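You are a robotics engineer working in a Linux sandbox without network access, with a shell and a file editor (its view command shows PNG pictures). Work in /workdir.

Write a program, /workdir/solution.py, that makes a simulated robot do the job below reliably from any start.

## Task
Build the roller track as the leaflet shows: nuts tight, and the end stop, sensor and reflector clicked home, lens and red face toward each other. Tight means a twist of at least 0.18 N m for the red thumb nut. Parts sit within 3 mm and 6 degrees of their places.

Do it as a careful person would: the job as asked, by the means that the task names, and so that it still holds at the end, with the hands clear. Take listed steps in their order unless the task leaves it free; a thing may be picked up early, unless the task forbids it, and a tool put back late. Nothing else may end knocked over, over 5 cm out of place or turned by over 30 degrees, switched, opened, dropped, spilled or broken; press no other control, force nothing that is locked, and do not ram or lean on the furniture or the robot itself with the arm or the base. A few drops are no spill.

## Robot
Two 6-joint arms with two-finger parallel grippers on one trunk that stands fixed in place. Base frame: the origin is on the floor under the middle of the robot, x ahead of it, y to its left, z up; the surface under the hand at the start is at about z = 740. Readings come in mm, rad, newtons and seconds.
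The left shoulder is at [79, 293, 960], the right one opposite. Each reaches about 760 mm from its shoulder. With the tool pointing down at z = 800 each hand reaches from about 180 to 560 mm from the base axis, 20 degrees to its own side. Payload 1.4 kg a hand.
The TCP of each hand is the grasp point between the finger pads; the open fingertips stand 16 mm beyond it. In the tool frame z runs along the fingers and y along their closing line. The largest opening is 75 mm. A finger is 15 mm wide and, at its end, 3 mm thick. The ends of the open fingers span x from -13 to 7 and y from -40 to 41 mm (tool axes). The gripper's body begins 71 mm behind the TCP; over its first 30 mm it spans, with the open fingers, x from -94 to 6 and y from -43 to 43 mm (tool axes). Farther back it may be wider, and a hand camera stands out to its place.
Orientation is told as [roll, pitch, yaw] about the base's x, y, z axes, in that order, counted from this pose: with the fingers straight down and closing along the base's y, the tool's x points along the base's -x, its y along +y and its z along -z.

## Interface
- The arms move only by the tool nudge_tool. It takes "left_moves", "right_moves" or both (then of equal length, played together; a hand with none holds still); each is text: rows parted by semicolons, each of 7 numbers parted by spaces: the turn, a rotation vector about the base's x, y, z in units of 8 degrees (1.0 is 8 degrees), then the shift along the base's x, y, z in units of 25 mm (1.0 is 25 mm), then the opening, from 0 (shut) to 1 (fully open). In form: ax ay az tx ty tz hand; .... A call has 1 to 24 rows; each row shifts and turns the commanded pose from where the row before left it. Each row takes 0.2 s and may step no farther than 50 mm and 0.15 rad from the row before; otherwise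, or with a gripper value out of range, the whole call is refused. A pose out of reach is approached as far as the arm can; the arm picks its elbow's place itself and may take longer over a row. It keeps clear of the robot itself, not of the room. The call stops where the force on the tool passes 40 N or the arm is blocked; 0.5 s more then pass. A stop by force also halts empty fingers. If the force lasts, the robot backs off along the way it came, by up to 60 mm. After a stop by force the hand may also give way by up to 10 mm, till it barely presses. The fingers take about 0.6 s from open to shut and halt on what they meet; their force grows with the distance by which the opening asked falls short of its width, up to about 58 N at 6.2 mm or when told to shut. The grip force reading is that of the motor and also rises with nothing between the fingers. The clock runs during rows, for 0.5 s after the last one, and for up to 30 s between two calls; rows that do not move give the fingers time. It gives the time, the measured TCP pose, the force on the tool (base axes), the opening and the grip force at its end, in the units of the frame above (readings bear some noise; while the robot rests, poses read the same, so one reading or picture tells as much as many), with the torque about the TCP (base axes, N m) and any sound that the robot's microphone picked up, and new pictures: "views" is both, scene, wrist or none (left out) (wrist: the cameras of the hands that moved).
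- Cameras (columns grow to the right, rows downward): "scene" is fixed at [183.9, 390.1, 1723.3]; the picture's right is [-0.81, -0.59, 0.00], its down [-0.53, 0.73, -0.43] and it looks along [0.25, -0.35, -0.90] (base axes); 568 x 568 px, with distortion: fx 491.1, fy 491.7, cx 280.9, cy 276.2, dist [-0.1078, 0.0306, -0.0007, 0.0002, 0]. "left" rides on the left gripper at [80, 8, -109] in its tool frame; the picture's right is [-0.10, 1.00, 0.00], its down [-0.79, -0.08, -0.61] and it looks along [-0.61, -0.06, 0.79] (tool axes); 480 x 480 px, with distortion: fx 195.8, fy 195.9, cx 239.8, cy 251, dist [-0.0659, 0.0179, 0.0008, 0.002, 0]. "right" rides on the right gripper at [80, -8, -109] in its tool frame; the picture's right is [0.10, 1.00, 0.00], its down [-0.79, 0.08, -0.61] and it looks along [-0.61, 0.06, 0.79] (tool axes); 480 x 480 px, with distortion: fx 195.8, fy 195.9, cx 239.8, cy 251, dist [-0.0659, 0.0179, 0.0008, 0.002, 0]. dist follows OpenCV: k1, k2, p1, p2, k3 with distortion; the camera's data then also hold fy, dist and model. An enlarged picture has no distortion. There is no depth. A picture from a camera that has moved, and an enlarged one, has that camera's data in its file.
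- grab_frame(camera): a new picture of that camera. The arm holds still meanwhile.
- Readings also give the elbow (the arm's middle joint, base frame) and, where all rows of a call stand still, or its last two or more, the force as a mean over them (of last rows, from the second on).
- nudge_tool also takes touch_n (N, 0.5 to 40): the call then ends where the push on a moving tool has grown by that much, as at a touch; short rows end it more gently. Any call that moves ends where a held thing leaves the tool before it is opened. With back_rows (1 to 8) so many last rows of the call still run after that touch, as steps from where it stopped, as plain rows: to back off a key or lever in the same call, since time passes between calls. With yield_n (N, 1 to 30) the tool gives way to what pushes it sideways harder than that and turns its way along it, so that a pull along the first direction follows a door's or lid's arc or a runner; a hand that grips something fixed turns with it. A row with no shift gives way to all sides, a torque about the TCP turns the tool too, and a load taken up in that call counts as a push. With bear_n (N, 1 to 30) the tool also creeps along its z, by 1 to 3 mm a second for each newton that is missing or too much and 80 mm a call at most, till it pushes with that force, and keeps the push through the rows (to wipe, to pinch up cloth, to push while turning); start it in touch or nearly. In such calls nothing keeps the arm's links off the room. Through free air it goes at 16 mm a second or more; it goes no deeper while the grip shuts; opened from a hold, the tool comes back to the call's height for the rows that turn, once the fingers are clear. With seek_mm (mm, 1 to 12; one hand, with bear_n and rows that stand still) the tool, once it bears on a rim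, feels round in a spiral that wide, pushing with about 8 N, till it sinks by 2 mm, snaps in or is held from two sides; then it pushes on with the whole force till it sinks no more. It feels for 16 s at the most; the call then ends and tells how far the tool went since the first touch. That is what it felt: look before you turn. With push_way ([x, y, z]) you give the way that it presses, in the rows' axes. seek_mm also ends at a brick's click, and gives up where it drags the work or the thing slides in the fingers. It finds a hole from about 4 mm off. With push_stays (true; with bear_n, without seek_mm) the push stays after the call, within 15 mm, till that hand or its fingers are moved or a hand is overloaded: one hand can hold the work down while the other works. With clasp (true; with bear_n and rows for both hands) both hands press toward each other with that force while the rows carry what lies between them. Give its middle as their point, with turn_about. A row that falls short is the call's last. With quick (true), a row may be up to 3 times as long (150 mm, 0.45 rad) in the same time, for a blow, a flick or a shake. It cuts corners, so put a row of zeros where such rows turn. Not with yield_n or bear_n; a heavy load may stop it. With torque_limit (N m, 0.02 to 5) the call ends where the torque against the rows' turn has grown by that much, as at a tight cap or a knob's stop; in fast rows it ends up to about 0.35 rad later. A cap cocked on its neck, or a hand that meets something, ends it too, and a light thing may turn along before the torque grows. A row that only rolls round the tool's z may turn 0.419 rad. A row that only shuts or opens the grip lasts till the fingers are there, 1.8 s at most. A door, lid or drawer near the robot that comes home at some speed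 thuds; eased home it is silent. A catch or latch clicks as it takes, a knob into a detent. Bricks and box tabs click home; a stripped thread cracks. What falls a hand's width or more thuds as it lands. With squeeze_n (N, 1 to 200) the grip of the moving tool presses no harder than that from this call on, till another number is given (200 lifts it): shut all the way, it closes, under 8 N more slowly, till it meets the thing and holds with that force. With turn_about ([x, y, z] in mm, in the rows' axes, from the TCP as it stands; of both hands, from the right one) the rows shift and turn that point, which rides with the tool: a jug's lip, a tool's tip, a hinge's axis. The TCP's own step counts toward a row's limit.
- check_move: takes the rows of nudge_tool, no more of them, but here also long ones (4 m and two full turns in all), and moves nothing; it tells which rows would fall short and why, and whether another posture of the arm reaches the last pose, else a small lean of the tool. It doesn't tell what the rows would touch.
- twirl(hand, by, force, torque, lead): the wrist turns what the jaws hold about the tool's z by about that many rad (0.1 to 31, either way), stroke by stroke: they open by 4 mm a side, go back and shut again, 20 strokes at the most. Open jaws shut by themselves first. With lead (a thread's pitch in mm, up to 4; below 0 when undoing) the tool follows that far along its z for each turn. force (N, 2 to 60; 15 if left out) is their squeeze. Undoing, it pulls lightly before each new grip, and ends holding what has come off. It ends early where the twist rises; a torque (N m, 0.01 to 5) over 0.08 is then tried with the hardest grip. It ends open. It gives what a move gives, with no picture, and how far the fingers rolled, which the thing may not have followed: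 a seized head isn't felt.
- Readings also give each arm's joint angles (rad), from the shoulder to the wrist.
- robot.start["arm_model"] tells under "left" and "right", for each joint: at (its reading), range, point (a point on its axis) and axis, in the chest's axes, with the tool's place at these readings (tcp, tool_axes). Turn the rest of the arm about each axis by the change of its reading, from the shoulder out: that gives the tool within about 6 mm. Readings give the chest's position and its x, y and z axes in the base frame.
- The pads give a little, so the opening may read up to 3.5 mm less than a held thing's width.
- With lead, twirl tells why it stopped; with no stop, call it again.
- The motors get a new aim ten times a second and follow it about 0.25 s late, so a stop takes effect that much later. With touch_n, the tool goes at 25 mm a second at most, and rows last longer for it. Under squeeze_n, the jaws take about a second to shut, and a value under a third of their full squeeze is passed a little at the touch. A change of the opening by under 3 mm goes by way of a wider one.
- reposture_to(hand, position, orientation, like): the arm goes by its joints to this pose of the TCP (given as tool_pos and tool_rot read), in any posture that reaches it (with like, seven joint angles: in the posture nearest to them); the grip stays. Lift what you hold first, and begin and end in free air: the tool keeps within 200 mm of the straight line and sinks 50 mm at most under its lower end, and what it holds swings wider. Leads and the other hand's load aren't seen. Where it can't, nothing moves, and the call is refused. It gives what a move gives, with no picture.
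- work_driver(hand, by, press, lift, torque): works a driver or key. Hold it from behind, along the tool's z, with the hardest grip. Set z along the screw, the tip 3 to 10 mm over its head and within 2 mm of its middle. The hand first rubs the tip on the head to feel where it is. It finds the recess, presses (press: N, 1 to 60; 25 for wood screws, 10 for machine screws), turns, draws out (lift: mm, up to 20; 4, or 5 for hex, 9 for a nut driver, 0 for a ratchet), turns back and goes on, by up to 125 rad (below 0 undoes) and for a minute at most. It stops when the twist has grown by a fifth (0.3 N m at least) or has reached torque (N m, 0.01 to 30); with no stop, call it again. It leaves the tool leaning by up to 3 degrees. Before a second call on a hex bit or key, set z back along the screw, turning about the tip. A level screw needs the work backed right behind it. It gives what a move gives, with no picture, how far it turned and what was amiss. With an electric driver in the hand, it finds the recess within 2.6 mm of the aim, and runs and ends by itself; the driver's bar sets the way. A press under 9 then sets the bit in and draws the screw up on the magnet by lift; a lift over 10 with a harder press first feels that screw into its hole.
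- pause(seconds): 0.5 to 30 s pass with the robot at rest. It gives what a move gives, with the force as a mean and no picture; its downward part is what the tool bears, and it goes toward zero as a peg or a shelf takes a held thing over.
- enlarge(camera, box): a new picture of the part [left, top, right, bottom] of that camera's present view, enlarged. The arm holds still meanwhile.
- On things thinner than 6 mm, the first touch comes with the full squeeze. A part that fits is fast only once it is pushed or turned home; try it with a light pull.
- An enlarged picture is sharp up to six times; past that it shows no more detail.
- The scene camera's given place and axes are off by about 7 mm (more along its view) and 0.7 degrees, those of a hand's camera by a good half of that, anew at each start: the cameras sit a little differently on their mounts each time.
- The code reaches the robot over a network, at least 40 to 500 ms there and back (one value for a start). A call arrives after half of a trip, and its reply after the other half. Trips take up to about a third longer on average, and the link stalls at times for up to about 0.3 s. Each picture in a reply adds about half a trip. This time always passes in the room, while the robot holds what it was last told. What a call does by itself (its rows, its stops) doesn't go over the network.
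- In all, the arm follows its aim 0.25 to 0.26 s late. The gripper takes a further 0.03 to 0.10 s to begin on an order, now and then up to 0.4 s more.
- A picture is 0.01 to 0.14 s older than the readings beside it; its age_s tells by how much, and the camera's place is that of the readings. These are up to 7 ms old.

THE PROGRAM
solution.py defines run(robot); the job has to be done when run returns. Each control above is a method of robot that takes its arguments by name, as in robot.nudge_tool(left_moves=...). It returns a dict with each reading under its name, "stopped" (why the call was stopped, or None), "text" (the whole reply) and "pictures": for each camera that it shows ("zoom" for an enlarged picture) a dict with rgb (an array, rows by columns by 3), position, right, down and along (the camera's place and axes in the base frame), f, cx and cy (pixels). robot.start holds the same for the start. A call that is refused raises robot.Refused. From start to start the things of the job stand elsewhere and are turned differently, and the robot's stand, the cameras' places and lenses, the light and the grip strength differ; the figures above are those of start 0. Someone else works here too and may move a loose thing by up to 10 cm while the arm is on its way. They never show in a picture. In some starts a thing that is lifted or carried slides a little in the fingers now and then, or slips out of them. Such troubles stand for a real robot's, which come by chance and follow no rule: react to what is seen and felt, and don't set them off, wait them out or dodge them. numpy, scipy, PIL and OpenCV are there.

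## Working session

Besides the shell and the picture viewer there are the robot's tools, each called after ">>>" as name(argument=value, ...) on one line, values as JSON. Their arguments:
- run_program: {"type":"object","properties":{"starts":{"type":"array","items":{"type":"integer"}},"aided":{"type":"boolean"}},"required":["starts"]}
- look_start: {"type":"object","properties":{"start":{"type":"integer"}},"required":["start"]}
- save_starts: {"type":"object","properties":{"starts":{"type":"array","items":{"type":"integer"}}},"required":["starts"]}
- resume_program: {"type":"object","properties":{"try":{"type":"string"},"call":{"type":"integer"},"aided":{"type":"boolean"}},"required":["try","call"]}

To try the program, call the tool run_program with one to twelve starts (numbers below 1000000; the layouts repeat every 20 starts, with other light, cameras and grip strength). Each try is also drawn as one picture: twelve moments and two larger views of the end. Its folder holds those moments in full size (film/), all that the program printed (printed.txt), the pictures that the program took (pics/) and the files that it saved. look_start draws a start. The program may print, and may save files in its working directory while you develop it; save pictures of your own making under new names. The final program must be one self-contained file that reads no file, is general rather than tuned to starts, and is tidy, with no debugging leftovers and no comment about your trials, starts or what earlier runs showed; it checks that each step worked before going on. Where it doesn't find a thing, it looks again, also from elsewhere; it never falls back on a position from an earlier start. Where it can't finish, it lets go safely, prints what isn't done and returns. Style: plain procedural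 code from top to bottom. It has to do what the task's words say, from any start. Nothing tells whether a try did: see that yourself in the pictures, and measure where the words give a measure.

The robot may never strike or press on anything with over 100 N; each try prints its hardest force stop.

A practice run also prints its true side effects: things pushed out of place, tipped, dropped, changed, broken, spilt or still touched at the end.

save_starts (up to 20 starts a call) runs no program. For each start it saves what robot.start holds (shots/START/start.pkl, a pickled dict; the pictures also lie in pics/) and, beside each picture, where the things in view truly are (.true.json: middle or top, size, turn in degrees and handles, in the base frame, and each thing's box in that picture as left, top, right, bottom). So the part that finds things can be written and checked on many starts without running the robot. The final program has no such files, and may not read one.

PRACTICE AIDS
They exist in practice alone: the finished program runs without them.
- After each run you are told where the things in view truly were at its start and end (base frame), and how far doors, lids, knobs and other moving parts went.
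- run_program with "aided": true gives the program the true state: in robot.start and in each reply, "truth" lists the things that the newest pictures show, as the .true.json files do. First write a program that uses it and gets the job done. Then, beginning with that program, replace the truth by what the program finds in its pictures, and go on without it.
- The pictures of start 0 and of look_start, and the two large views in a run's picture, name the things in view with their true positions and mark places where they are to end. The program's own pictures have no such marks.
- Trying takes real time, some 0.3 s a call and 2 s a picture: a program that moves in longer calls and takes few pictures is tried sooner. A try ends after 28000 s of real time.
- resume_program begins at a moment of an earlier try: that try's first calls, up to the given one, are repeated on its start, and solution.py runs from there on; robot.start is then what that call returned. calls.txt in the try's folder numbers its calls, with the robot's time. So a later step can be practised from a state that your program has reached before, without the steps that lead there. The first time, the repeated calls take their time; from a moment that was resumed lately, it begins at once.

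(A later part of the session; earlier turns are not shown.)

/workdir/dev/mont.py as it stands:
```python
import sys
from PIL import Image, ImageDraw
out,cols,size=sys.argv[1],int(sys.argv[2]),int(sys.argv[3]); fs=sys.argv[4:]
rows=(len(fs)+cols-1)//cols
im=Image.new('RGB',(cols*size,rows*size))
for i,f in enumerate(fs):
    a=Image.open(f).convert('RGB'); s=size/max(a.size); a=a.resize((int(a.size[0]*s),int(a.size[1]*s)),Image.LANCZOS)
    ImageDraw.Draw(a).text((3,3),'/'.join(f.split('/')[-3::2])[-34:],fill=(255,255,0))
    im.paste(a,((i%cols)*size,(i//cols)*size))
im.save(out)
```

```bash
cd /workdir && for s in 3 5; do echo == $s; grep -v -e '  arrive' -e '  fit' -e candidate runs/015_start$s/log.txt | cut -c1-220 | head -90; done
```

```text
== 3
  21   29.2 CHECKPOINT surveyed
  21   29.2 take right nut 2 {'pitch': 0, 'width': 25.4, 'opening': 37.4, 'final': True, 'cost': 0.0} [423.05, -95.09, 740.54] 0.0
  27   51.9 miss nut 2 [0.35, 0.46, 0.31, 0.0, 0.0, 0.0]
  28   53.2 width nut 2 24.2
  30   55.3 held nut 2 [-0.69  0.26 18.14] [-179.5   -0.1  -60.3]
  30   55.3 park nut 2 [410.0, -140.0, 740.54] 0.0
  32   58.6 held nut 2 [-0.45  0.17 17.77] [-179.5   -0.2  -60.2]
  34   61.9 landed nut 2 [-1.66, -0.98, 0.92, -0.0, 0.0, -0.01]
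  49   81.7 plate [-190.26, -0.26, -0.32, 0.0, -0.0, -0.0]
  52   84.4 plate [-169.71, -0.39, -0.85, 0.0, -0.0, -0.0]
  55   87.9 plate [-136.78, -0.07, -1.02, 0.0, -0.0, -0.01]
  58   91.3 plate [-97.39, -0.9, -1.12, 0.0, -0.0, -0.01]
  61   94.8 plate [-60.34, -0.15, -1.1, 0.0, -0.0, -0.02]
  64   98.3 plate [-19.33, 0.04, -1.1, 0.0, -0.0, -0.02]
  67  101.0 plate [4.55, -2.41, -1.1, 0.0, -0.0, -0.02]
  73  108.8 CHECKPOINT plate
  73  108.8 take left rail 1 {'pitch': 30, 'width': 25.8, 'opening': 28.400000000000002, 'final': False, 'cost': np.float64(1.7599999999999998)} [619.16, 418.18, 741.56] 0.01
  82  129.4 miss rail 1 [-0.38, -0.36, 1.02, -0.0, 0.0, -0.0]
  83  130.7 width rail 1 24.8
  85  132.8 held rail 1 [16.2  16.9  40.47] [-150.2   -0.    89.9]
  85  132.8 park rail 1 [570.0, 380.0, 741.56] 75.0
  87  137.5 held rail 1 [16.42 16.95 40.52] [-149.8   -0.1   89.9]
  89  141.1 landed rail 1 [-0.61, 0.76, -0.26, 0.0, -0.0, 0.0]
  93  145.7 take left rail 1 {'pitch': 10, 'width': 16, 'opening': 28, 'final': True, 'cost': 0.04000000000000001} [570.15, 380.1, 741.66] 0.21
 102  160.5 miss rail 1 [-0.18, -0.14, -1.44, -0.01, 0.0, 0.01]
 103  161.8 width rail 1 15.8
 105  164.0 held rail 1 [-25.97   0.64  33.8 ] [179.8  -9.7 179.8]
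 108  173.2 held rail 1 [-25.72   0.18  33.82] [179.4 -10.  179.9]
 108  173.2 CHECKPOINT rail 1 held
 110  175.4 held rail 1 [-25.58   0.12  33.58] [179.4 -10.  179.9]
 110  175.4 line rail 1 62.0 [[-0.38, 0.83, -0.97], [-0.38, -0.38, -1.5]]
 112  177.4 held rail 1 [-25.22   0.01  33.5 ] [ 179.4  -10.9 -180. ]
 112  177.4 pressed rail 1 [[-0.62, 0.88, 60.13], [-0.8, -0.64, 50.76]]
 116  181.5 held rail 1 [-25.03  -0.01  33.55] [ 179.4  -11.1 -180. ]
 116  181.5 line rail 1 62.0 [[-2.34, 3.13, -1.85], [-2.35, 4.21, -3.99]]
 120  185.5 held rail 1 [-24.96  -0.02  33.57] [ 179.4  -11.1 -179.9]
 120  185.5 line rail 1 62.0 [[0.36, 1.17, 1.72], [0.34, 0.43, 4.1]]
 122  188.2 held rail 1 [-24.91  -0.07  33.58] [ 179.4  -11.2 -179.9]
 122  188.2 pressed rail 1 [[-1.86, -0.06, 46.67], [-1.87, 0.94, 45.15]]
 125  192.6 held rail 1 [-24.91  -0.06  33.61] [ 179.4  -11.1 -179.9]
 125  192.6 home rail 1 3 [[0.61, -0.02, 0.78], [0.61, -0.7, 1.08]]
 129  197.9 FITTED rail 1 True [[0.75, -0.1, 0.65], [0.75, -0.56, 0.53]]
 129  197.9 CHECKPOINT rail 1 fitted
 129  197.9 take left rail 2 {'pitch': 55, 'width': 25.8, 'opening': 28.400000000000002, 'final': False, 'cost': np.float64(2.6100000000000003)} [730.11, 421.37, 742.05] 0.09
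 141  217.4 miss rail 2 [2.15, -0.68, 0.21, 0.01, 0.0, -0.0]
 142  218.7 width rail 2 24.8
 144  220.8 held rail 2 [24.1  16.52 31.27] [-125.4    0.5   90.2]
 144  220.8 park rail 2 [550.0, 200.0, 742.0] 90.0
 146  226.6 held rail 2 [23.98 16.55 32.36] [-125.4    0.5   90.2]
 148  230.1 landed rail 2 [-0.01, -1.48, -0.76, -0.01, 0.0, 0.0]
 152  234.7 take left rail 2 {'pitch': 0, 'width': 16, 'opening': 28, 'final': True, 'cost': 0.0} [550.53, 199.74, 741.81] 0.07
 161  250.8 miss rail 2 [-0.19, -0.39, -0.58, -0.01, -0.01, 0.01]
 162  252.2 width rail 2 15.8
 164  254.3 held rail 2 [-30.17   0.38  28.43] [179.6  -0.5 179.6]
 167  263.9 held rail 2 [-30.02   0.35  28.88] [179.6  -0.8 179.7]
 167  263.9 CHECKPOINT rail 2 held
 169  265.9 held rail 2 [-29.98   0.24  29.29] [179.5  -0.9 179.7]
 169  265.9 line rail 2 62.0 [[-0.29, 0.65, -1.33], [-0.29, 0.89, -2.32]]
 171  268.2 held rail 2 [-29.94   0.19  29.68] [179.4  -1.  179.8]
 171  268.2 pressed rail 2 [[-0.59, -1.43, 49.36], [-0.6, -0.7, 48.44]]
 174  273.0 held rail 2 [-29.47   0.03  29.88] [179.4  -2.2 179.9]
 174  273.0 home rail 2 3 [[0.26, 0.28, 4.09], [0.25, 0.39, 1.97]]
 176  274.9 held rail 2 [-29.29  -0.06  30.27] [179.4  -2.4 180. ]
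 176  274.9 home rail 2 6 [[0.43, -0.24, 1.45], [0.43, 0.28, 1.32]]
 180  280.2 FITTED rail 2 True [[0.42, 0.13, 1.35], [0.42, 0.12, 0.41]]
 180  280.2 CHECKPOINT rail 2 fitted
 180  280.2 take left steel 2 {'pitch': 0, 'width': 18, 'opening': 25.0, 'final': True, 'cost': 0.0} [443.58, 305.39, 759.96] 0.01
 185  290.1 miss steel 2 [-0.26, 0.87, -0.26, -0.0, -0.0, -0.01]
 186  291.4 width steel 2 16.9
 188  293.5 held steel 2 [ 0.33 -0.32  9.96] [-179.9   -0.5    1. ]
 190  297.8 held steel 2 [ 0.5  -0.03  9.25] [179.9  -0.3   0.8]
 190  297.8 CHECKPOINT steel 2 held
 192  300.2 held steel 2 [ 0.6  -0.06  8.93] [179.9  -0.2   0.8]
 192  300.2 line steel 2 19.5 [[-0.66, 1.35, 1.5], [-0.75, 1.35, 1.21]]
 194  303.0 held steel 2 [ 0.39 -0.51  9.08] [179.9  -0.3  -0.6]
 194  303.0 pressed steel 2 [[-2.29, -1.26, 1.89], [1.56, -1.2, 2.21]]
 196  304.9 held steel 2 [ 0.63 -0.44  8.81] [179.8  -0.1  -0.7]
 196  304.9 home steel 2 3 [[-1.03, -1.64, -1.21], [1.42, -1.61, -0.33]]
 200  310.0 FITTED steel 2 True [[-1.89, -1.64, -1.02], [1.12, -1.6, -0.41]]
 200  310.0 CHECKPOINT steel 2 fitted
 200  310.0 take left steel 4 {'pitch': 0, 'width': 18, 'opening': 25.0, 'final': True, 'cost': 0.0} [456.01, 377.85, 759.97] 0.01
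 205  317.5 Traceback (most recent call last):
  File "solution.py", line 2026, in dev_run
    main(robot)
    ~~~~^^^^^^^
  File "solution.py", line 2035, in main
    build()
    ~~~~~^^
  File "solution.py", line 1965, in build
    persist(fit_part, next_part(kind, places[0]), places)
== 5
  21   25.2 CHECKPOINT surveyed
  31   43.6 plate [-104.38, -0.49, -2.56, 0.0, -0.0, -0.0]
  34   46.2 plate [-82.17, 0.42, -2.89, 0.0, -0.0, -0.01]
  37   49.2 plate [-49.73, 0.02, -3.05, 0.0, -0.0, -0.01]
  40   52.1 plate [-14.4, -0.19, -3.06, 0.0, -0.0, -0.01]
  43   54.1 plate [-4.45, -0.08, -2.96, 0.0, -0.0, -0.02]
  49   60.3 CHECKPOINT plate
  49   60.3 take left rail 1 {'pitch': 20, 'width': 16, 'opening': 28, 'final': True, 'cost': 0.16000000000000003} [546.21, 386.62, 741.98] 0.09
  58   76.6 miss rail 1 [0.66, 0.05, 0.14, -0.0, 0.0, 0.0]
  59   77.7 width rail 1 15.6
  61   79.7 held rail 1 [-22.46   1.73  36.8 ] [-179.7  -19.6 -179.9]
  64   89.3 held rail 1 [-22.14   1.21  35.99] [-179.8  -19.8 -179.9]
  64   89.3 CHECKPOINT rail 1 held
  69   94.0 held rail 1 [-22.12   1.27  36.  ] [-179.8  -19.8 -179.9]
  69   94.0 line rail 1 62.0 [[-1.4, -1.09, 1.52], [-1.43, -0.07, -2.08]]
  73   97.1 held rail 1 [-22.13   1.28  35.96] [-179.8  -19.8 -179.9]
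  73   97.1 line rail 1 62.0 [[0.06, -1.38, -0.27], [0.05, -1.68, -2.29]]
  77  100.5 held rail 1 [-22.15   1.28  35.88] [-179.8  -19.8 -179.9]
  77  100.5 line rail 1 62.0 [[-1.02, -1.3, -0.15], [-1.05, -0.68, -4.23]]
  81  103.7 held rail 1 [-22.16   1.27  35.86] [-179.9  -19.8 -179.9]
  81  103.7 line rail 1 62.0 [[-0.88, -1.28, 2.12], [-0.9, -2.03, -1.12]]
  83  106.0 held rail 1 [-22.15   1.23  35.77] [-179.9  -19.8 -179.9]
  83  106.0 pressed rail 1 [[1.49, 1.59, 58.82], [1.49, 0.95, 58.88]]
  88  110.5 held rail 1 [-22.13   1.23  35.74] [-179.9  -19.8 -179.9]
  88  110.5 line rail 1 62.0 [[0.21, 0.96, 1.54], [0.2, 0.59, -0.96]]
  90  112.7 held rail 1 [-22.08   1.24  35.85] [-179.9  -19.9 -179.9]
  90  112.7 pressed rail 1 [[1.5, 2.19, 59.03], [1.5, 2.6, 60.28]]
  95  117.3 held rail 1 [-22.05   1.23  35.86] [-179.9  -19.9 -179.9]
  95  117.3 line rail 1 62.0 [[-0.59, 0.66, 0.6], [-0.61, -0.03, -3.0]]
  97  119.7 held rail 1 [-20.93   1.15  36.31] [ 179.9  -22.  -179.8]
  97  119.7 pressed rail 1 [[-0.66, 2.0, 59.0], [-0.84, 1.58, 49.51]]
 102  124.1 held rail 1 [-20.85   1.11  36.3 ] [ 179.9  -22.1 -179.8]
 102  124.1 line rail 1 62.0 [[-0.58, 1.25, 4.62], [-0.69, 1.23, -2.77]]
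 106  127.4 held rail 1 [-20.82   1.08  36.3 ] [ 179.9  -22.2 -179.8]
 106  127.4 line rail 1 62.0 [[1.13, 0.73, 3.74], [1.07, 0.49, -1.82]]
 110  130.6 held rail 1 [-20.83   1.07  36.32] [ 179.9  -22.2 -179.8]
 110  130.6 line rail 1 62.0 [[0.05, -0.04, 3.93], [-0.05, -0.38, -3.06]]
 112  132.9 held rail 1 [-20.68   1.07  36.36] [ 179.9  -22.5 -179.8]
 112  132.9 pressed rail 1 [[5.01, 2.61, 58.85], [5.01, 2.44, 58.45]]
 118  138.8 held rail 1 [-20.63   1.09  36.43] [ 179.9  -22.5 -179.8]
 118  138.8 line rail 1 62.0 [[-1.36, -1.68, -2.66], [-1.36, -1.83, -2.76]]
 121  141.0 held rail 1 [-20.63   1.09  36.41] [ 179.9  -22.5 -179.8]
 121  141.0 line rail 1 62.0 [[-0.19, -0.39, -2.75], [-0.19, -0.57, -1.66]]
 123  142.9 held rail 1 [-20.63   1.09  36.4 ] [ 179.9  -22.5 -179.8]
 123  142.9 pressed rail 1 [[-0.98, -0.98, 48.21], [-0.99, -0.42, 47.16]]
 126  147.4 held rail 1 [-19.59   1.04  36.44] [ 179.9  -24.6 -179.9]
 126  147.4 home rail 1 3 [[0.28, 0.21, 4.07], [0.26, 0.68, 1.21]]
 128  148.8 held rail 1 [-19.37   1.08  36.6 ] [ 180.   -24.9 -180. ]
 128  148.8 home rail 1 6 [[0.15, 0.1, 0.82], [0.15, 0.83, 0.87]]
 132  153.5 FITTED rail 1 True [[0.4, 0.0, 1.69], [0.4, 0.36, 0.79]]
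 132  153.5 CHECKPOINT rail 1 fitted
 132  153.5 take left rail 2 {'pitch': 40, 'width': 16, 'opening': 28, 'final': True, 'cost': 0.6400000000000001} [620.06, 470.25, 742.15] 0.59
 140  168.1 miss rail 2 [0.17, 0.74, 0.21, -0.0, 0.0, -0.01]
 141  169.3 width rail 2 15.6
 143  171.3 held rail 2 [-10.03   1.34  41.13] [-179.7  -39.5 -179.8]
 146  180.2 held rail 2 [-10.04   1.06  40.32] [-179.8  -39.6 -179.7]
 146  180.2 CHECKPOINT rail 2 held
 151  184.9 held rail 2 [-9.96  1.04 40.34] [-179.8  -39.6 -179.7]
 151  184.9 line rail 2 62.0 [[0.24, 0.48, 2.97], [0.24, 0.83, 2.54]]
 153  187.4 held rail 2 [-9.93  1.02 40.38] [-179.9  -39.6 -179.7]
 153  187.4 pressed rail 2 [[-1.94, -1.29, 48.84], [-1.94, -1.06, 47.9]]
 156  191.7 held rail 2 [-9.91  1.03 40.77] [-179.9  -39.6 -179.7]
 156  191.7 home rail 2 3 [[0.67, -0.63, 0.84], [0.66, -0.16, 1.05]]
 160  196.5 FITTED rail 2 True [[-1.07, -0.74, 1.76], [-1.08, -0.26, 0.6]]
 160  196.5 CHECKPOINT rail 2 fitted
 160  196.5 take left steel 2 {'pitch': 10, 'width': 18, 'opening': 25.0, 'final': True, 'cost': 0.04000000000000001} [382.76, 295.14, 762.91] 0.02
 171  211.4 miss steel 2 [-1.11, 0.14, -5.04, -0.01, 0.0, -0.01]
 172  212.6 width steel 2 16.9
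 174  214.6 held steel 2 [ 2.32  0.81 11.54] [-179.9    6.    -1.1]
 177  221.4 held steel 2 [2.51 1.4  7.9 ] [-179.8    5.8   -0.6]
 177  221.4 CHECKPOINT steel 2 held
 181  225.4 held steel 2 [4.64 0.89 4.79] [-179.8    8.5   -0.1]
 181  225.4 line steel 2 19.5 [[-0.09, -2.42, -1.63], [-1.17, -2.24, 4.93]]
 185  229.1 held steel 2 [4.79 1.   4.43] [-179.6    8.5   -0.1]
 185  229.1 line steel 2 19.5 [[1.12, 0.87, 6.12], [0.98, 0.87, 7.01]]
 190  234.3 held steel 2 [4.79 1.   4.39] [-179.6    8.5   -0.1]
 190  234.3 line steel 2 19.5 [[-0.28, 0.55, -1.42], [-0.3, 0.55, -0.77]]
 192  236.4 TROUBLE the steel 2 cannot be seen in the fingers
 194  238.3 TROUBLE the steel 2 cannot be seen in the fingers
 196  239.7 held steel 2 [3.96 1.32 3.52] [-179.6    9.6    0. ]
 196  239.7 CHECKPOINT steel 2 held
 201  244.9 held steel 2 [5.3  1.29 2.42] [-179.6    9.5   -0. ]
 201  244.9 line steel 2 19.5 [[-0.45, -2.14, 0.96], [-0.29, -2.13, 0.23]]
 204  247.5 held steel 2 [5.4  1.17 2.14] [-179.5    9.6   -0. ]
 204  247.5 line steel 2 19.5 [[0.88, -0.26, 0.77], [1.26, -0.24, -1.23]]
 206  249.8 held steel 2 [6.06 1.11 0.2 ] [-179.5   11.1    0.1]
 206  249.8 pressed steel 2 [[-0.81, -2.51, 4.26], [-1.39, -2.44, 8.55]]
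 208  251.7 held steel 2 [6.02 1.82 0.12] [-179.5   11.     0.4]
 208  251.7 home steel 2 3 [[-1.27, -1.87, -0.58], [-1.47, -1.84, 2.07]]
 210  253.2 held steel 2 [6.16 1.63 0.17] [-178.8   11.4    0.7]
```

View /workdir/runs/015_start3/film.png

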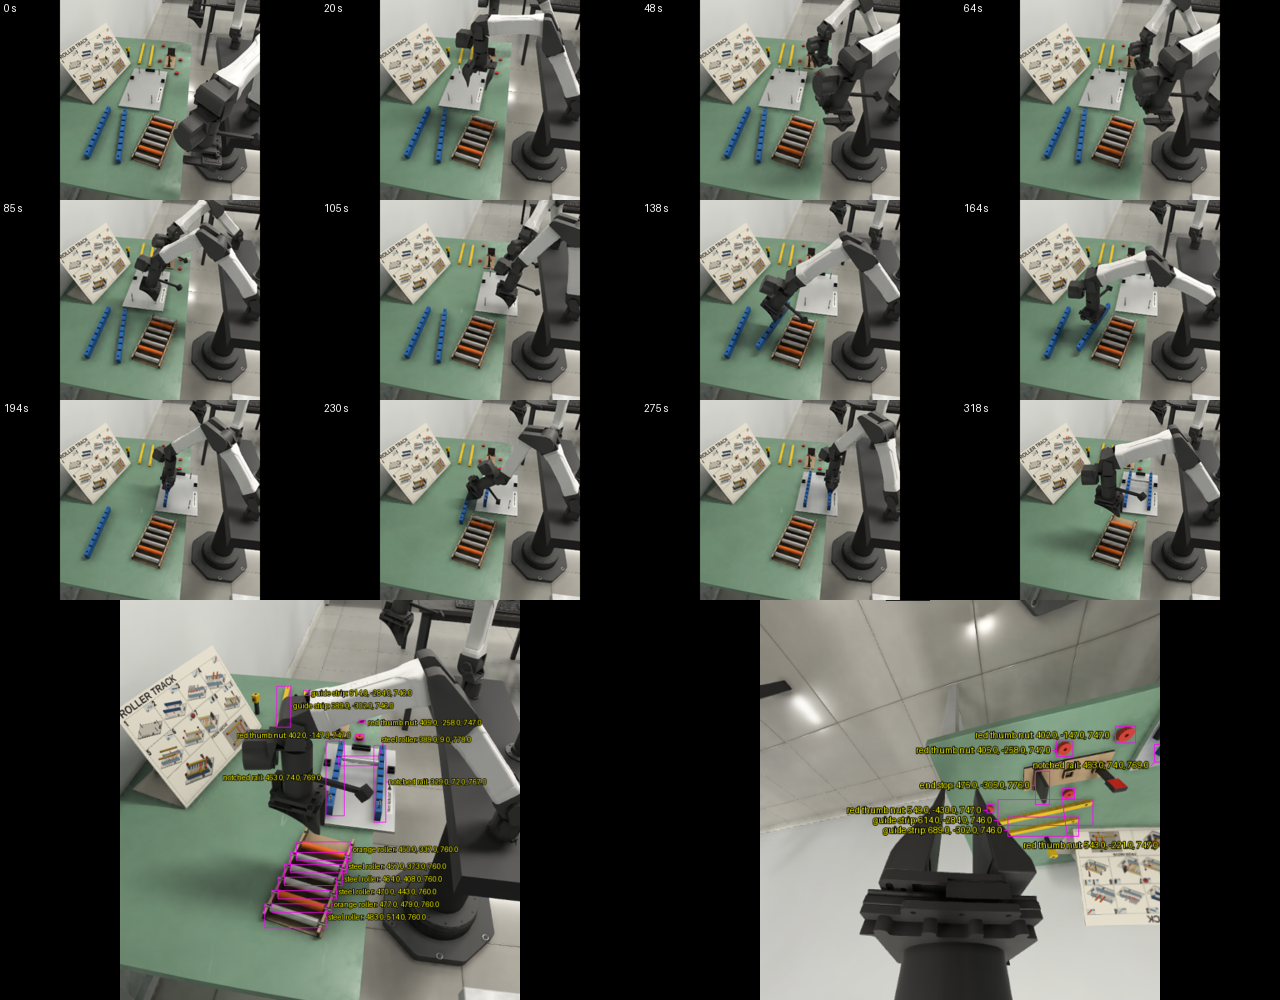

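```bash
cd /workdir && for s in 3 0 8 12; do echo == $s; grep -v -e '  arrive' -e candidate runs/015_start$s/log.txt | awk '/take left steel/{f=1} f' | grep -v -e 'fit plate' -e 'fit rail' | cut -c1-150 | head -42; done
```

```text
== 3
 180  280.2 take left steel 2 {'pitch': 0, 'width': 18, 'opening': 25.0, 'final': True, 'cost': 0.0} [443.58, 305.39, 759.96] 0.01
 182  285.5   fit steel 2 ov158 share 0.71 sup 0.59 n 66 surprise 1.7 slack 4
 184  288.0   fit steel 2 ov159 share 0.71 sup 0.45 n 86 surprise 1.9 slack 0
 185  290.1 miss steel 2 [-0.26, 0.87, -0.26, -0.0, -0.0, -0.01]
 186  291.4 width steel 2 16.9
 188  293.5   fit steel 2 ov160 share 0.75 sup 0.45 n 57 surprise 0.2 slack 0
 188  293.5 held steel 2 [ 0.33 -0.32  9.96] [-179.9   -0.5    1. ]
 190  297.8   fit steel 2 ov161 share 0.80 sup 0.50 n 20 surprise 2.8 slack 0
 190  297.8 held steel 2 [ 0.5  -0.03  9.25] [179.9  -0.3   0.8]
 190  297.8 CHECKPOINT steel 2 held
 192  300.2   fit steel 2 ov162 share 0.79 sup 0.60 n 19 surprise 0.6 slack 0
 192  300.2 held steel 2 [ 0.6  -0.06  8.93] [179.9  -0.2   0.8]
 192  300.2 line steel 2 19.5 [[-0.66, 1.35, 1.5], [-0.75, 1.35, 1.21]]
 194  303.0   fit steel 2 ov163 share 0.88 sup 0.61 n 17 surprise 1.9 slack 4
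 194  303.0 held steel 2 [ 0.39 -0.51  9.08] [179.9  -0.3  -0.6]
 194  303.0 pressed steel 2 [[-2.29, -1.26, 1.89], [1.56, -1.2, 2.21]]
 196  304.9   fit steel 2 ov164 share 0.93 sup 0.80 n 15 surprise 0.6 slack 0
 196  304.9 held steel 2 [ 0.63 -0.44  8.81] [179.8  -0.1  -0.7]
 196  304.9 home steel 2 3 [[-1.03, -1.64, -1.21], [1.42, -1.61, -0.33]]
 200  310.0   fit steel 2 ov165 share 0.68 sup 0.61 n 22 surprise 0.3 slack 0
 200  310.0 FITTED steel 2 True [[-1.89, -1.64, -1.02], [1.12, -1.6, -0.41]]
 200  310.0 CHECKPOINT steel 2 fitted
 200  310.0 take left steel 4 {'pitch': 0, 'width': 18, 'opening': 25.0, 'final': True, 'cost': 0.0} [456.01, 377.85, 759.97] 0.01
 202  315.2   fit steel 4 ov166 share 0.48 sup 0.36 n 62 surprise 5.6 slack 4
 205  317.5 Traceback (most recent call last):
  File "solution.py", line 2026, in dev_run
    main(robot)
    ~~~~^^^^^^^
  File "solution.py", line 2035, in main
    build()
    ~~~~~^^
  File "solution.py", line 1965, in build
    persist(fit_part, next_part(kind, places[0]), places)
    ~~~~~~~^^^^^^^^^^^^^^^^^^^^^^^^^^^^^^^^^^^^^^^^^^^^^^
  File "solution.py", line 1955, in persist
    return step(*arguments)
  File "solution.py", line 1899, in fit_part
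    hand = fetch(name, places, entry + 10)
  File "solution.py", line 1752, in fetch
    take_up(plan[0], name, plan[1])
    ~~~~~~~^^^^^^^^^^^^^^^^^^^^^^^^
  File "solution.py", line 1566, in take_up
== 0
 186  291.3 take left steel 2 {'pitch': 40, 'width': 18, 'opening': 25.0, 'final': True, 'cost': 0.6400000000000001} [449.76, 180.75, 760.22] 0.22
 188  297.6   fit steel 2 ov160 share 0.77 sup 0.50 n 48 surprise 5.4 slack 4
 190  300.4   fit steel 2 ov161 share 0.72 sup 0.57 n 25 surprise 2.2 slack 4
 195  308.0 miss steel 2 [0.05, -0.17, 0.53, -0.0, -0.01, 0.0]
 196  309.5 width steel 2 17.1
 198  311.7   fit steel 2 ov162 share 0.96 sup 0.93 n 23 surprise 0.5 slack 0
 198  311.7 held steel 2 [3.61 0.78 8.18] [179.4  40.2  -1. ]
 200  317.9   fit steel 2 ov163 share 0.94 sup 0.75 n 17 surprise 2.1 slack 0
 200  317.9 held steel 2 [2.75 0.7  9.  ] [179.   39.5  -1.2]
 200  317.9 CHECKPOINT steel 2 held
 205  324.2   fit steel 2 ov164 share 0.00 sup 0.00 n 0 surprise 0.0 slack 0
 205  324.2   fit steel 2 ov164 share 0.00 sup 0.00 n 0 surprise 0.0 slack 0
 205  324.2 TROUBLE the steel 2 cannot be seen in the fingers
 207  326.4   fit steel 2 ov165 share 0.70 sup 0.80 n 10 surprise 1.4 slack 0
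 207  326.4 held steel 2 [6.02 0.98 2.39] [179.6  40.1  -0.2]
 207  326.4 CHECKPOINT steel 2 held
 211  331.4   fit steel 2 ov166 share 0.00 sup 0.00 n 0 surprise 0.0 slack 0
 211  331.4   fit steel 2 ov166 share 0.00 sup 0.00 n 0 surprise 0.0 slack 0
 211  331.4 TROUBLE the steel 2 cannot be seen in the fingers
 213  333.4   fit steel 2 ov167 share 0.91 sup 0.81 n 11 surprise 0.1 slack 0
 213  333.4 held steel 2 [4.2  0.74 2.8 ] [179.7  38.7  -0. ]
 213  333.4 CHECKPOINT steel 2 held
 216  337.0   fit steel 2 ov168 share 0.00 sup 0.00 n 0 surprise 0.0 slack 0
 216  337.0   fit steel 2 ov168 share 0.00 sup 0.00 n 0 surprise 0.0 slack 0
 216  337.0 TROUBLE the steel 2 cannot be seen in the fingers
 218  339.1   fit steel 2 ov169 share 1.00 sup 0.76 n 9 surprise 0.3 slack 0
 218  339.1   fit steel 2 ov169 share 0.83 sup 0.80 n 12 surprise 0.0 slack 0
 218  339.1 held steel 2 [4.72 0.76 3.04] [179.8  39.2   0.2]
 218  339.1 CHECKPOINT steel 2 held
 223  345.4   fit steel 2 ov170 share 0.00 sup 0.00 n 0 surprise 0.0 slack 0
 223  345.4   fit steel 2 ov170 share 0.00 sup 0.00 n 0 surprise 0.0 slack 0
 223  345.4 TROUBLE the steel 2 cannot be seen in the fingers
 225  347.5   fit steel 2 ov171 share 0.75 sup 0.77 n 12 surprise 0.2 slack 0
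 225  347.5 held steel 2 [5.6  1.25 1.78] [179.6  39.3  -0.3]
 225  347.5 CHECKPOINT steel 2 held
 230  353.5   fit steel 2 ov172 share 0.00 sup 0.00 n 0 surprise 0.0 slack 0
 230  353.5   fit steel 2 ov172 share 0.00 sup 0.00 n 0 surprise 0.0 slack 0
 230  353.5 TROUBLE the steel 2 cannot be seen in the fingers
 230  353.5 Traceback (most recent call last):
  File "solution.py", line 2026, in dev_run
    main(robot)
    ~~~~^^^^^^^
== 8
 172  232.7 take left steel 2 {'pitch': 30, 'width': 18, 'opening': 25.0, 'final': True, 'cost': 0.36} [384.86, 218.76, 761.94] 0.43
 174  237.7   fit steel 2 ov157 share 0.64 sup 0.51 n 67 surprise 3.6 slack 0
 176  239.6   fit steel 2 ov158 share 0.85 sup 0.67 n 40 surprise 4.5 slack 4
 179  243.5 miss steel 2 [-0.24, -1.18, 0.03, 0.0, -0.01, 0.0]
 180  244.7 width steel 2 17.0
 182  246.7   fit steel 2 ov159 share 0.86 sup 0.73 n 37 surprise 3.4 slack 0
 182  246.7 held steel 2 [0.72 0.68 4.58] [179.9  31.5  -0.1]
 184  252.3   fit steel 2 ov160 share 1.00 sup 1.00 n 15 surprise 0.4 slack 0
 184  252.3 held steel 2 [0.94 0.5  4.57] [180.   31.6   0. ]
 184  252.3 CHECKPOINT steel 2 held
 187  255.3   fit steel 2 ov161 share 0.00 sup 0.00 n 0 surprise 0.0 slack 0
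 187  255.3   fit steel 2 ov161 share 0.00 sup 0.00 n 0 surprise 0.0 slack 0
 187  255.3 TROUBLE the steel 2 cannot be seen in the fingers
 189  256.8   fit steel 2 ov162 share 0.92 sup 0.88 n 12 surprise 0.3 slack 0
 189  256.8 held steel 2 [-0.97  0.25  3.43] [-179.9   27.7    0.4]
 189  256.8 CHECKPOINT steel 2 held
 193  260.6   fit steel 2 ov163 share 0.00 sup 0.00 n 0 surprise 0.0 slack 0
 193  260.6   fit steel 2 ov163 share 0.00 sup 0.00 n 0 surprise 0.0 slack 0
 193  260.6 TROUBLE the steel 2 cannot be seen in the fingers
 195  261.8   fit steel 2 ov164 share 0.00 sup 0.00 n 0 surprise 0.0 slack 0
 195  261.8   fit steel 2 ov164 share 0.00 sup 0.00 n 0 surprise 0.0 slack 0
 195  261.8 TROUBLE the steel 2 cannot be seen in the fingers
 197  263.1   fit steel 2 ov165 share 0.83 sup 0.84 n 12 surprise 0.3 slack 0
 197  263.1 held steel 2 [-2.26  0.52 -0.12] [180.   23.8  -0.1]
 197  263.1 CHECKPOINT steel 2 held
 200  266.0   fit steel 2 ov166 share 0.00 sup 0.00 n 0 surprise 0.0 slack 0
 200  266.0   fit steel 2 ov166 share 0.00 sup 0.00 n 0 surprise 0.0 slack 0
 200  266.0 TROUBLE the steel 2 cannot be seen in the fingers
 202  267.5   fit steel 2 ov167 share 0.00 sup 0.00 n 0 surprise 0.0 slack 0
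 202  267.5   fit steel 2 ov167 share 0.00 sup 0.00 n 0 surprise 0.0 slack 0
 202  267.5 TROUBLE the steel 2 cannot be seen in the fingers
 202  267.5 Traceback (most recent call last):
  File "solution.py", line 2026, in dev_run
    main(robot)
    ~~~~^^^^^^^
  File "solution.py", line 2035, in main
    build()
    ~~~~~^^
  File "solution.py", line 1965, in build
    persist(fit_part, next_part(kind, places[0]), places)
    ~~~~~~~^^^^^^^^^^^^^^^^^^^^^^^^^^^^^^^^^^^^^^^^^^^^^^
  File "solution.py", line 1955, in persist
== 12
 165  307.7 take left steel 2 {'pitch': 30, 'width': 18, 'opening': 25.0, 'final': True, 'cost': 0.36} [411.14, 205.42, 762.3] 0.23
 167  314.3   fit steel 2 ov150 share 0.61 sup 0.60 n 62 surprise 3.4 slack 4
 169  317.5   fit steel 2 ov151 share 0.82 sup 0.69 n 49 surprise 2.1 slack 0
 175  327.1 miss steel 2 [-2.01, -0.11, -0.61, 0.02, -0.0, 0.0]
 176  328.7 width steel 2 16.8
 178  331.1   fit steel 2 ov152 share 0.81 sup 0.77 n 43 surprise 0.6 slack 0
 178  331.1 held steel 2 [ 0.25 -0.32  9.69] [178.9  29.1  -0.4]
 180  337.2   fit steel 2 ov153 share 0.69 sup 0.73 n 13 surprise 3.9 slack 4
 180  337.2 held steel 2 [3.15 0.23 3.91] [179.   30.6  -0.1]
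 180  337.2 CHECKPOINT steel 2 held
 182  340.1   fit steel 2 ov154 share 0.00 sup 0.00 n 0 surprise 0.0 slack 0
 182  340.1   fit steel 2 ov154 share 0.00 sup 0.00 n 0 surprise 0.0 slack 0
 182  340.1 TROUBLE the steel 2 cannot be seen in the fingers
 184  342.6   fit steel 2 ov155 share 0.67 sup 0.67 n 15 surprise 0.3 slack 0
 184  342.6 held steel 2 [1.13 0.14 3.16] [179.   26.2  -0.3]
 184  342.6 CHECKPOINT steel 2 held
 188  348.1   fit steel 2 ov156 share 1.00 sup 1.00 n 11 surprise 4.7 slack 4
 188  348.1 held steel 2 [ 0.96 -0.58 10.01] [178.9  29.7  -0.2]
 188  348.1 line steel 2 19.5 [[-0.19, 1.49, -14.58], [-1.0, 1.8, -5.88]]
 193  355.0   fit steel 2 ov157 share 1.00 sup 1.00 n 11 surprise 0.1 slack 0
 193  355.0 held steel 2 [ 0.98 -0.55  9.91] [178.9  29.6  -0.2]
 193  355.0 line steel 2 19.5 [[-1.65, -2.85, -3.12], [-2.58, -2.85, -2.55]]
 197  360.0   fit steel 2 ov158 share 0.89 sup 0.89 n 9 surprise 0.1 slack 0
 197  360.0   fit steel 2 ov158 share 1.00 sup 1.00 n 8 surprise 0.9 slack 0
 197  360.0 TROUBLE the steel 2 cannot be seen in the fingers
 199  362.5   fit steel 2 ov159 share 0.67 sup 0.73 n 9 surprise 0.4 slack 0
 199  362.5   fit steel 2 ov159 share 0.00 sup 0.00 n 0 surprise 0.0 slack 0
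 199  362.5 TROUBLE the steel 2 cannot be seen in the fingers
 201  364.7   fit steel 2 ov160 share 0.73 sup 0.73 n 11 surprise 0.4 slack 0
 201  364.7 held steel 2 [ 2.68 -0.58  9.14] [179.9  35.9   1.1]
 201  364.7 CHECKPOINT steel 2 held
 204  368.8   fit steel 2 ov161 share 0.00 sup 0.00 n 0 surprise 0.0 slack 0
 204  368.8   fit steel 2 ov161 share 0.00 sup 0.00 n 0 surprise 0.0 slack 0
 204  368.8 TROUBLE the steel 2 cannot be seen in the fingers
 206  371.3   fit steel 2 ov162 share 0.87 sup 0.85 n 15 surprise 0.6 slack 0
 206  371.3 held steel 2 [ 3.77 -0.2   4.97] [179.6  31.6   0.4]
 206  371.3 CHECKPOINT steel 2 held
 208  373.9   fit steel 2 ov163 share 0.00 sup 0.00 n 0 surprise 0.0 slack 0
 208  373.9   fit steel 2 ov163 share 0.00 sup 0.00 n 0 surprise 0.0 slack 0
 208  373.9 TROUBLE the steel 2 cannot be seen in the fingers
 208  373.9 Traceback (most recent call last):
  File "solution.py", line 2026, in dev_run
```

```bash
cd /workdir && python dev/mont.py tmp/m.png 3 560 runs/015_start3/ov/{0158,0160,0162,0166}.jpg runs/015_start0/ov/{0162,0164}.jpg
```

```text
(no output)
```

View /workdir/tmp/m.png

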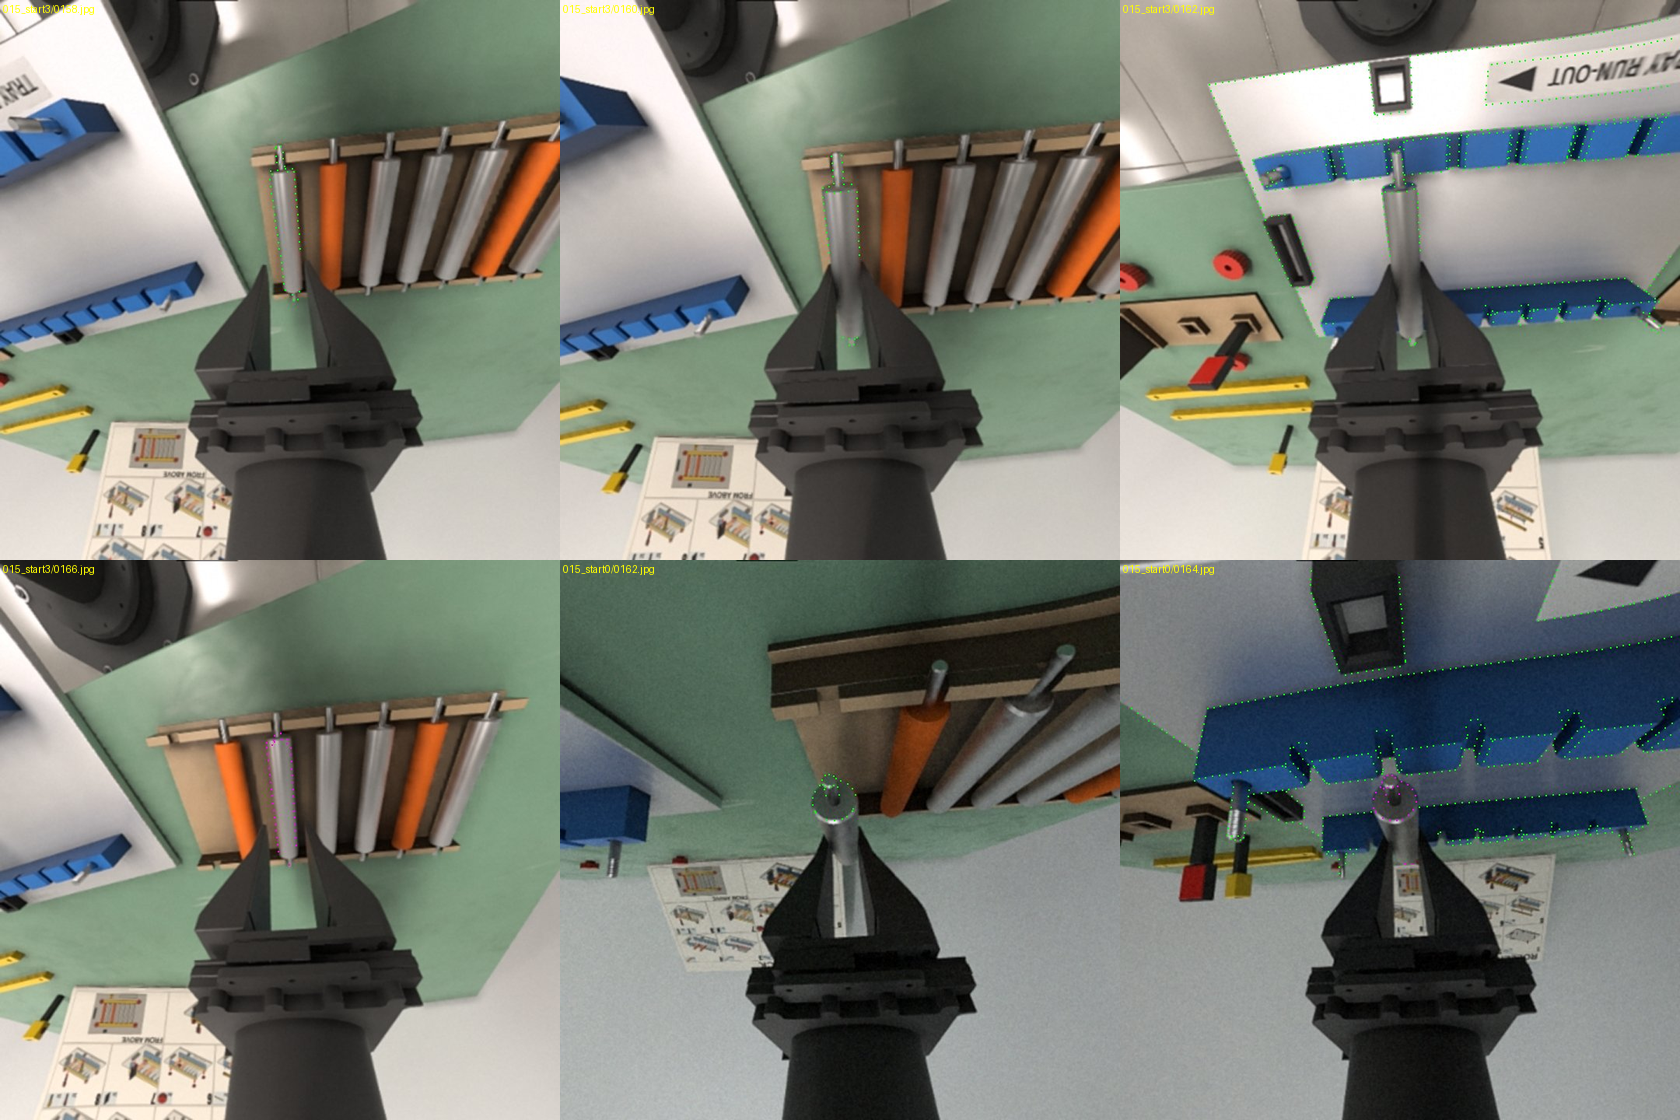

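```bash
cd /workdir && cat dev/pl.py dev/vl.py dev/rp.py; ls runs/015_start3 runs/015_start3/pics | head -30; tail -3 runs/015_start3/calls.txt | cut -c1-300
```

```text
exec(open('/workdir/dev/rp.py').read())
def picmap(run):
    calls=[(int(l.split()[0]),l.split()[3]) for l in open(run+'/calls.txt') if len(l.split())>3]
    c=[n for n,k in calls if k in('grab_frame','enlarge')]
    p=[os.path.basename(f)[:-4] for f in sorted(glob.glob(run+'/pics/*.png'),key=lambda f:int(os.path.basename(f).split('_')[0])) if not os.path.basename(f).startswith('000')]
    return dict(zip(c[-len(p):],p))
def loadpic(run,fn):
    p=json.load(open(f'{run}/pics/{fn}.json')); p['rgb']=cv2.imread(f'{run}/pics/{fn}.png')[...,::-1].copy(); return p
def cam_of(hand,p):
    T=told(p)@inverse(camera_mount(hand)); q=joints_for(hand,T)
    return forward(hand,q+arms[hand]['offsets'])@frames[hand+' camera']['pose'],forward(hand,q+arms[hand]['offsets'])
import glob,pickle,sys,os
_src=''.join(open(f).read() for f in sorted(glob.glob('/workdir/src/[a-z]_*.py')))
exec(compile(_src,'src','exec'))
np.set_printoptions(precision=2,suppress=True,linewidth=200)
def told(p):
    T=np.eye(4); T[:3,:3]=Rotation.from_matrix(np.c_[p['right'],p['down'],p['along']]).as_matrix(); T[:3,3]=p['position']; return T
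def readpose(r,h):
    T=np.eye(4); T[:3,:3]=Rotation.from_euler('xyz',r[h+'_tool_rot']).as_matrix()@TOOL_DOWN[:3,:3]; T[:3,3]=r[h+'_tool_pos']; return T
def readq(r,h): return joints_for(h,readpose(r,h),np.array(r[h+'_joint angles'])[[0,1,3,4,5,6]])[0]
def overlay(view,bodies,others=[],scale=2,img=None,allpts=False):
    im=cv2.resize(view['rgb'].astype(np.uint8)[...,::-1],None,fx=scale,fy=scale,interpolation=cv2.INTER_CUBIC) if img is None else img
    for i,(m,T) in enumerate(bodies):
        if allpts:
            px=project(view,apply(T,m['points'])); col=[(255,0,255)]*len(px)
        else:
            pts,tan,ac,b,a=edge_samples(view,m,T,[x for j,x in enumerate(bodies) if j!=i]+others)
            if not len(pts): continue
            px,ac,J=edge_rows(view,T,pts,tan); f,w=find_edges(view,px,ac,b,a,2)
            col=[(0,255,0) if (ww>0.3 and abs(ff)<.6) else (0,255,255) if ww>0.3 and abs(ff)<1.2 else (255,0,255) if aa!=bb else (255,200,100) for ff,ww,aa,bb in zip(f,w,a,b)]
        for p,c in zip(px,col):
            x,y=np.round((p+.5)*scale-.5).astype(int)
            if 0<=x<im.shape[1] and 0<=y<im.shape[0]: im[y:y+2,x:x+2]=c
    return im
def tile(ims,cols,path):
    h,w=ims[0].shape[:2]; ims=[cv2.resize(i,(w,h)) for i in ims]; ims+= [np.zeros_like(ims[0])]*(-len(ims)%cols)
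    cv2.imwrite(path,np.vstack([np.hstack(ims[i:i+cols]) for i in range(0,len(ims),cols)]))
# replay of the survey recordings
exec(open('/workdir/dev/vl.py').read())
import json,time
def recdir(n): return glob.glob(f'/workdir/runs/01[012]_start{n}')[0]
class Replay:
        s.start,s.rec=pickle.load(open(path+'/rec.pkl','rb')); s.i=0
    def __getattr__(s,k):
        def f(**kw):
            kk,_,r=s.rec[s.i]; s.i+=1; assert kk==k,(kk,k); return r
        return f
def truth(n):
    out={}
    for f in glob.glob(f'/workdir/shots/{n}/pics/*.true.json'):
        for t in json.load(open(f))['things']: out[(t['name'],)+tuple(t['centre'])]=t
    return list(out.values())
def replay_survey(n):
    r=Replay(recdir(n)); begin(r); views=[]
    for k in range(7):
        take_readings(r.nudge_tool())
        for hand in HANDS:
            views.append(snap(hand))
            if len(views)<=4: measure_fingers(views[-1])
    return views
runs/015_start3:
arrive.pkl
calls.txt
ck
film
film.png
log.txt
ov
pics
printed.txt
solution.py

runs/015_start3/pics:
000_left.json
000_left.png
000_right.json
000_right.png
000_scene.json
000_scene.png
002_left.json
002_left.png
003_right.json
003_right.png
006_left.json
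006_left.png
007_right.json
007_right.png
009_left.json
009_left.png
010_right.json
203 315.7 s grab_frame
204 317.5 s nudge_tool
205 317.7 s grab_frame
```

```bash
cd /workdir && grep -v -e '  arrive' -e candidate runs/015_start2/log.txt | cut -c1-200 | tail -n +1 | grep -v -e 'fit plate' | awk '/CHECKPOINT surveyed/{f=1} f' | head -70; python dev/mont.py tmp/m.png 1 1000 runs/015_start2/film.png
```

```text
  21   26.4 CHECKPOINT surveyed
  21   26.4 take right sensor {'pitch': 0, 'width': 23.0, 'opening': 37.0, 'final': True, 'cost': 0.0} [328.26, -108.1, 735.82] 0.0
  24   42.5   fit sensor ov96 share 0.94 sup 0.90 n 35 surprise 0.6 slack 0
  26   42.5 facing sensor {0: 1.06, 30: 1.06, 60: 0.78, 90: 0.95, 120: 0.74, 150: 0.98, 180: 0.98, 210: 0.98, 240: 0.77, 270: 0.79, 300: 0.73, 330: 1.06}
  26   42.5   fit sensor ov97 share 0.74 sup 0.50 n 140 surprise 7.7 slack 0
  28   45.6   fit sensor ov98 share 0.97 sup 0.93 n 39 surprise 0.3 slack 0
  30   48.5 miss sensor [-0.37, 0.08, -0.57, -0.01, 0.0, -0.0]
  31   49.8 width sensor 22.1
  33   51.8   fit sensor ov99 share 1.00 sup 1.00 n 26 surprise 0.3 slack 0
  33   51.8 held sensor [ 0.67 -0.19 73.24] [-179.3   -0.3   90.2]
  33   51.8 park sensor [330.0, -300.0, 735.28] 119.99999999999999
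  35   56.5   fit sensor ov100 share 1.00 sup 1.00 n 24 surprise 1.4 slack 0
  35   56.5 held sensor [ 0.99  0.17 72.46] [-179.4   -0.3   90.1]
  37   59.8 landed sensor [1.06, 0.64, 1.02, 0.0, 0.0, 0.0]
  41   64.3   fit sensor ov101 share 0.89 sup 0.81 n 36 surprise 0.6 slack 0
  51   75.6 plate [-139.07, -1.22, -3.43, 0.0, -0.0, -0.0]
  54   78.2 plate [-121.21, -0.22, -3.95, 0.0, -0.0, -0.0]
  57   81.4 plate [-92.78, 0.2, -4.26, 0.0, -0.0, -0.0]
  60   84.6 plate [-57.73, 1.51, -4.52, 0.0, -0.0, 0.01]
  63   87.8 plate [-22.72, 0.91, -4.67, 0.0, -0.0, 0.01]
  66   90.5 plate [-7.48, 0.77, -4.69, 0.0, -0.01, 0.01]
  69   92.5 plate [-5.73, 0.32, -4.66, 0.0, -0.01, 0.01]
  72   94.0 plate [-5.61, 0.42, -4.7, 0.0, -0.01, 0.01]
  75   95.6 plate [-5.59, 0.27, -4.66, 0.0, -0.01, 0.01]
  78   97.3 plate [-5.56, 0.34, -4.61, 0.0, -0.01, 0.01]
  81   99.1 plate [-5.53, 0.28, -4.6, 0.0, -0.01, 0.01]
  84  100.7 plate [-5.55, 0.2, -4.58, 0.0, -0.01, 0.01]
  93  109.2 CHECKPOINT plate
  93  109.2 take left rail 1 {'pitch': 30, 'width': 16, 'opening': 28, 'final': True, 'cost': 0.36} [574.02, 298.74, 739.9] 0.84
  97  117.5   fit rail 1 ov134 share 0.96 sup 0.77 n 144 surprise 2.7 slack 0
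 100  120.2   fit rail 1 ov135 share 0.99 sup 0.92 n 72 surprise 1.7 slack 0
 111  134.7 miss rail 1 [-166.99, -154.74, 106.06, 0.0, 0.64, -1.01]
 112  135.9 width rail 1 0.0
 114  138.2 TROUBLE the fingers missed the rail 1
 114  138.2 take left rail 1 {'pitch': 30, 'width': 16, 'opening': 28, 'final': True, 'cost': 0.36} [573.91, 298.73, 739.95] 0.83
 115  139.4 STOPPED stopped in row 3 (left hand): the force on the tool passed its limit at 52 N (the readings are from after the stop); the commanded pose is now the measured one
 115  139.4 TROUBLE the arm was stopped: stopped in row 3 (left hand): the force on the tool passed its limit at 52 N (the readings are from after the stop); the commanded pose is now the measured one
 115  139.4 take left rail 1 {'pitch': 30, 'width': 16, 'opening': 28, 'final': True, 'cost': 0.36} [573.91, 298.73, 739.95] 0.83
 118  148.3   fit rail 1 ov136 share 0.98 sup 0.82 n 55 surprise 7.3 slack 0
 120  150.8   fit rail 1 ov137 share 1.00 sup 0.49 n 119 surprise 4.9 slack 0
 128  163.1 miss rail 1 [-8.07, 8.76, -11.41, -0.09, -0.04, 0.04]
 129  164.6 width rail 1 0.0
 131  168.2 TROUBLE the fingers missed the rail 1
 131  168.2 take left rail 1 {'pitch': 30, 'width': 16, 'opening': 28, 'final': True, 'cost': 0.36} [572.51, 299.57, 740.38] 0.74
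 133  170.6   fit rail 1 ov138 share 0.89 sup 0.68 n 113 surprise 5.2 slack 10
 135  173.5   fit rail 1 ov139 share 0.59 sup 0.06 n 112 surprise 1.7 slack 0
 138  176.7   fit rail 1 ov140 share 0.86 sup 0.42 n 102 surprise 0.8 slack 0
 138  176.7   fit rail 1 ov141 share 1.00 sup 1.00 n 96 surprise 3.4 slack 10
 138  176.7 TROUBLE the rail 1 had moved
 138  176.7 take left rail 1 {'pitch': 20, 'width': 16, 'opening': 28, 'final': True, 'cost': 0.16000000000000003} [582.15, 309.41, 740.34] 1.21
 140  181.1   fit rail 1 ov142 share 0.79 sup 0.11 n 117 surprise 3.0 slack 0
 143  184.1   fit rail 1 ov143 share 0.99 sup 0.94 n 117 surprise 0.3 slack 0
 143  184.1   fit rail 1 ov144 share 0.98 sup 0.88 n 59 surprise 0.3 slack 4
 143  184.1 TROUBLE the rail 1 had moved
 143  184.1 Traceback (most recent call last):
  File "solution.py", line 2026, in dev_run
    main(robot)
    ~~~~^^^^^^^
  File "solution.py", line 2035, in main
    build()
    ~~~~~^^
  File "solution.py", line 1965, in build
    persist(fit_part, next_part(kind, places[0]), places)
    ~~~~~~~^^^^^^^^^^^^^^^^^^^^^^^^^^^^^^^^^^^^^^^^^^^^^^
  File "solution.py", line 1955, in persist
    return step(*arguments)
  File "solution.py", line 1899, in fit_part
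    hand = fetch(name, places, entry + 10)
  File "solution.py", line 1752, in fetch
    take_up(plan[0], name, plan[1])
```

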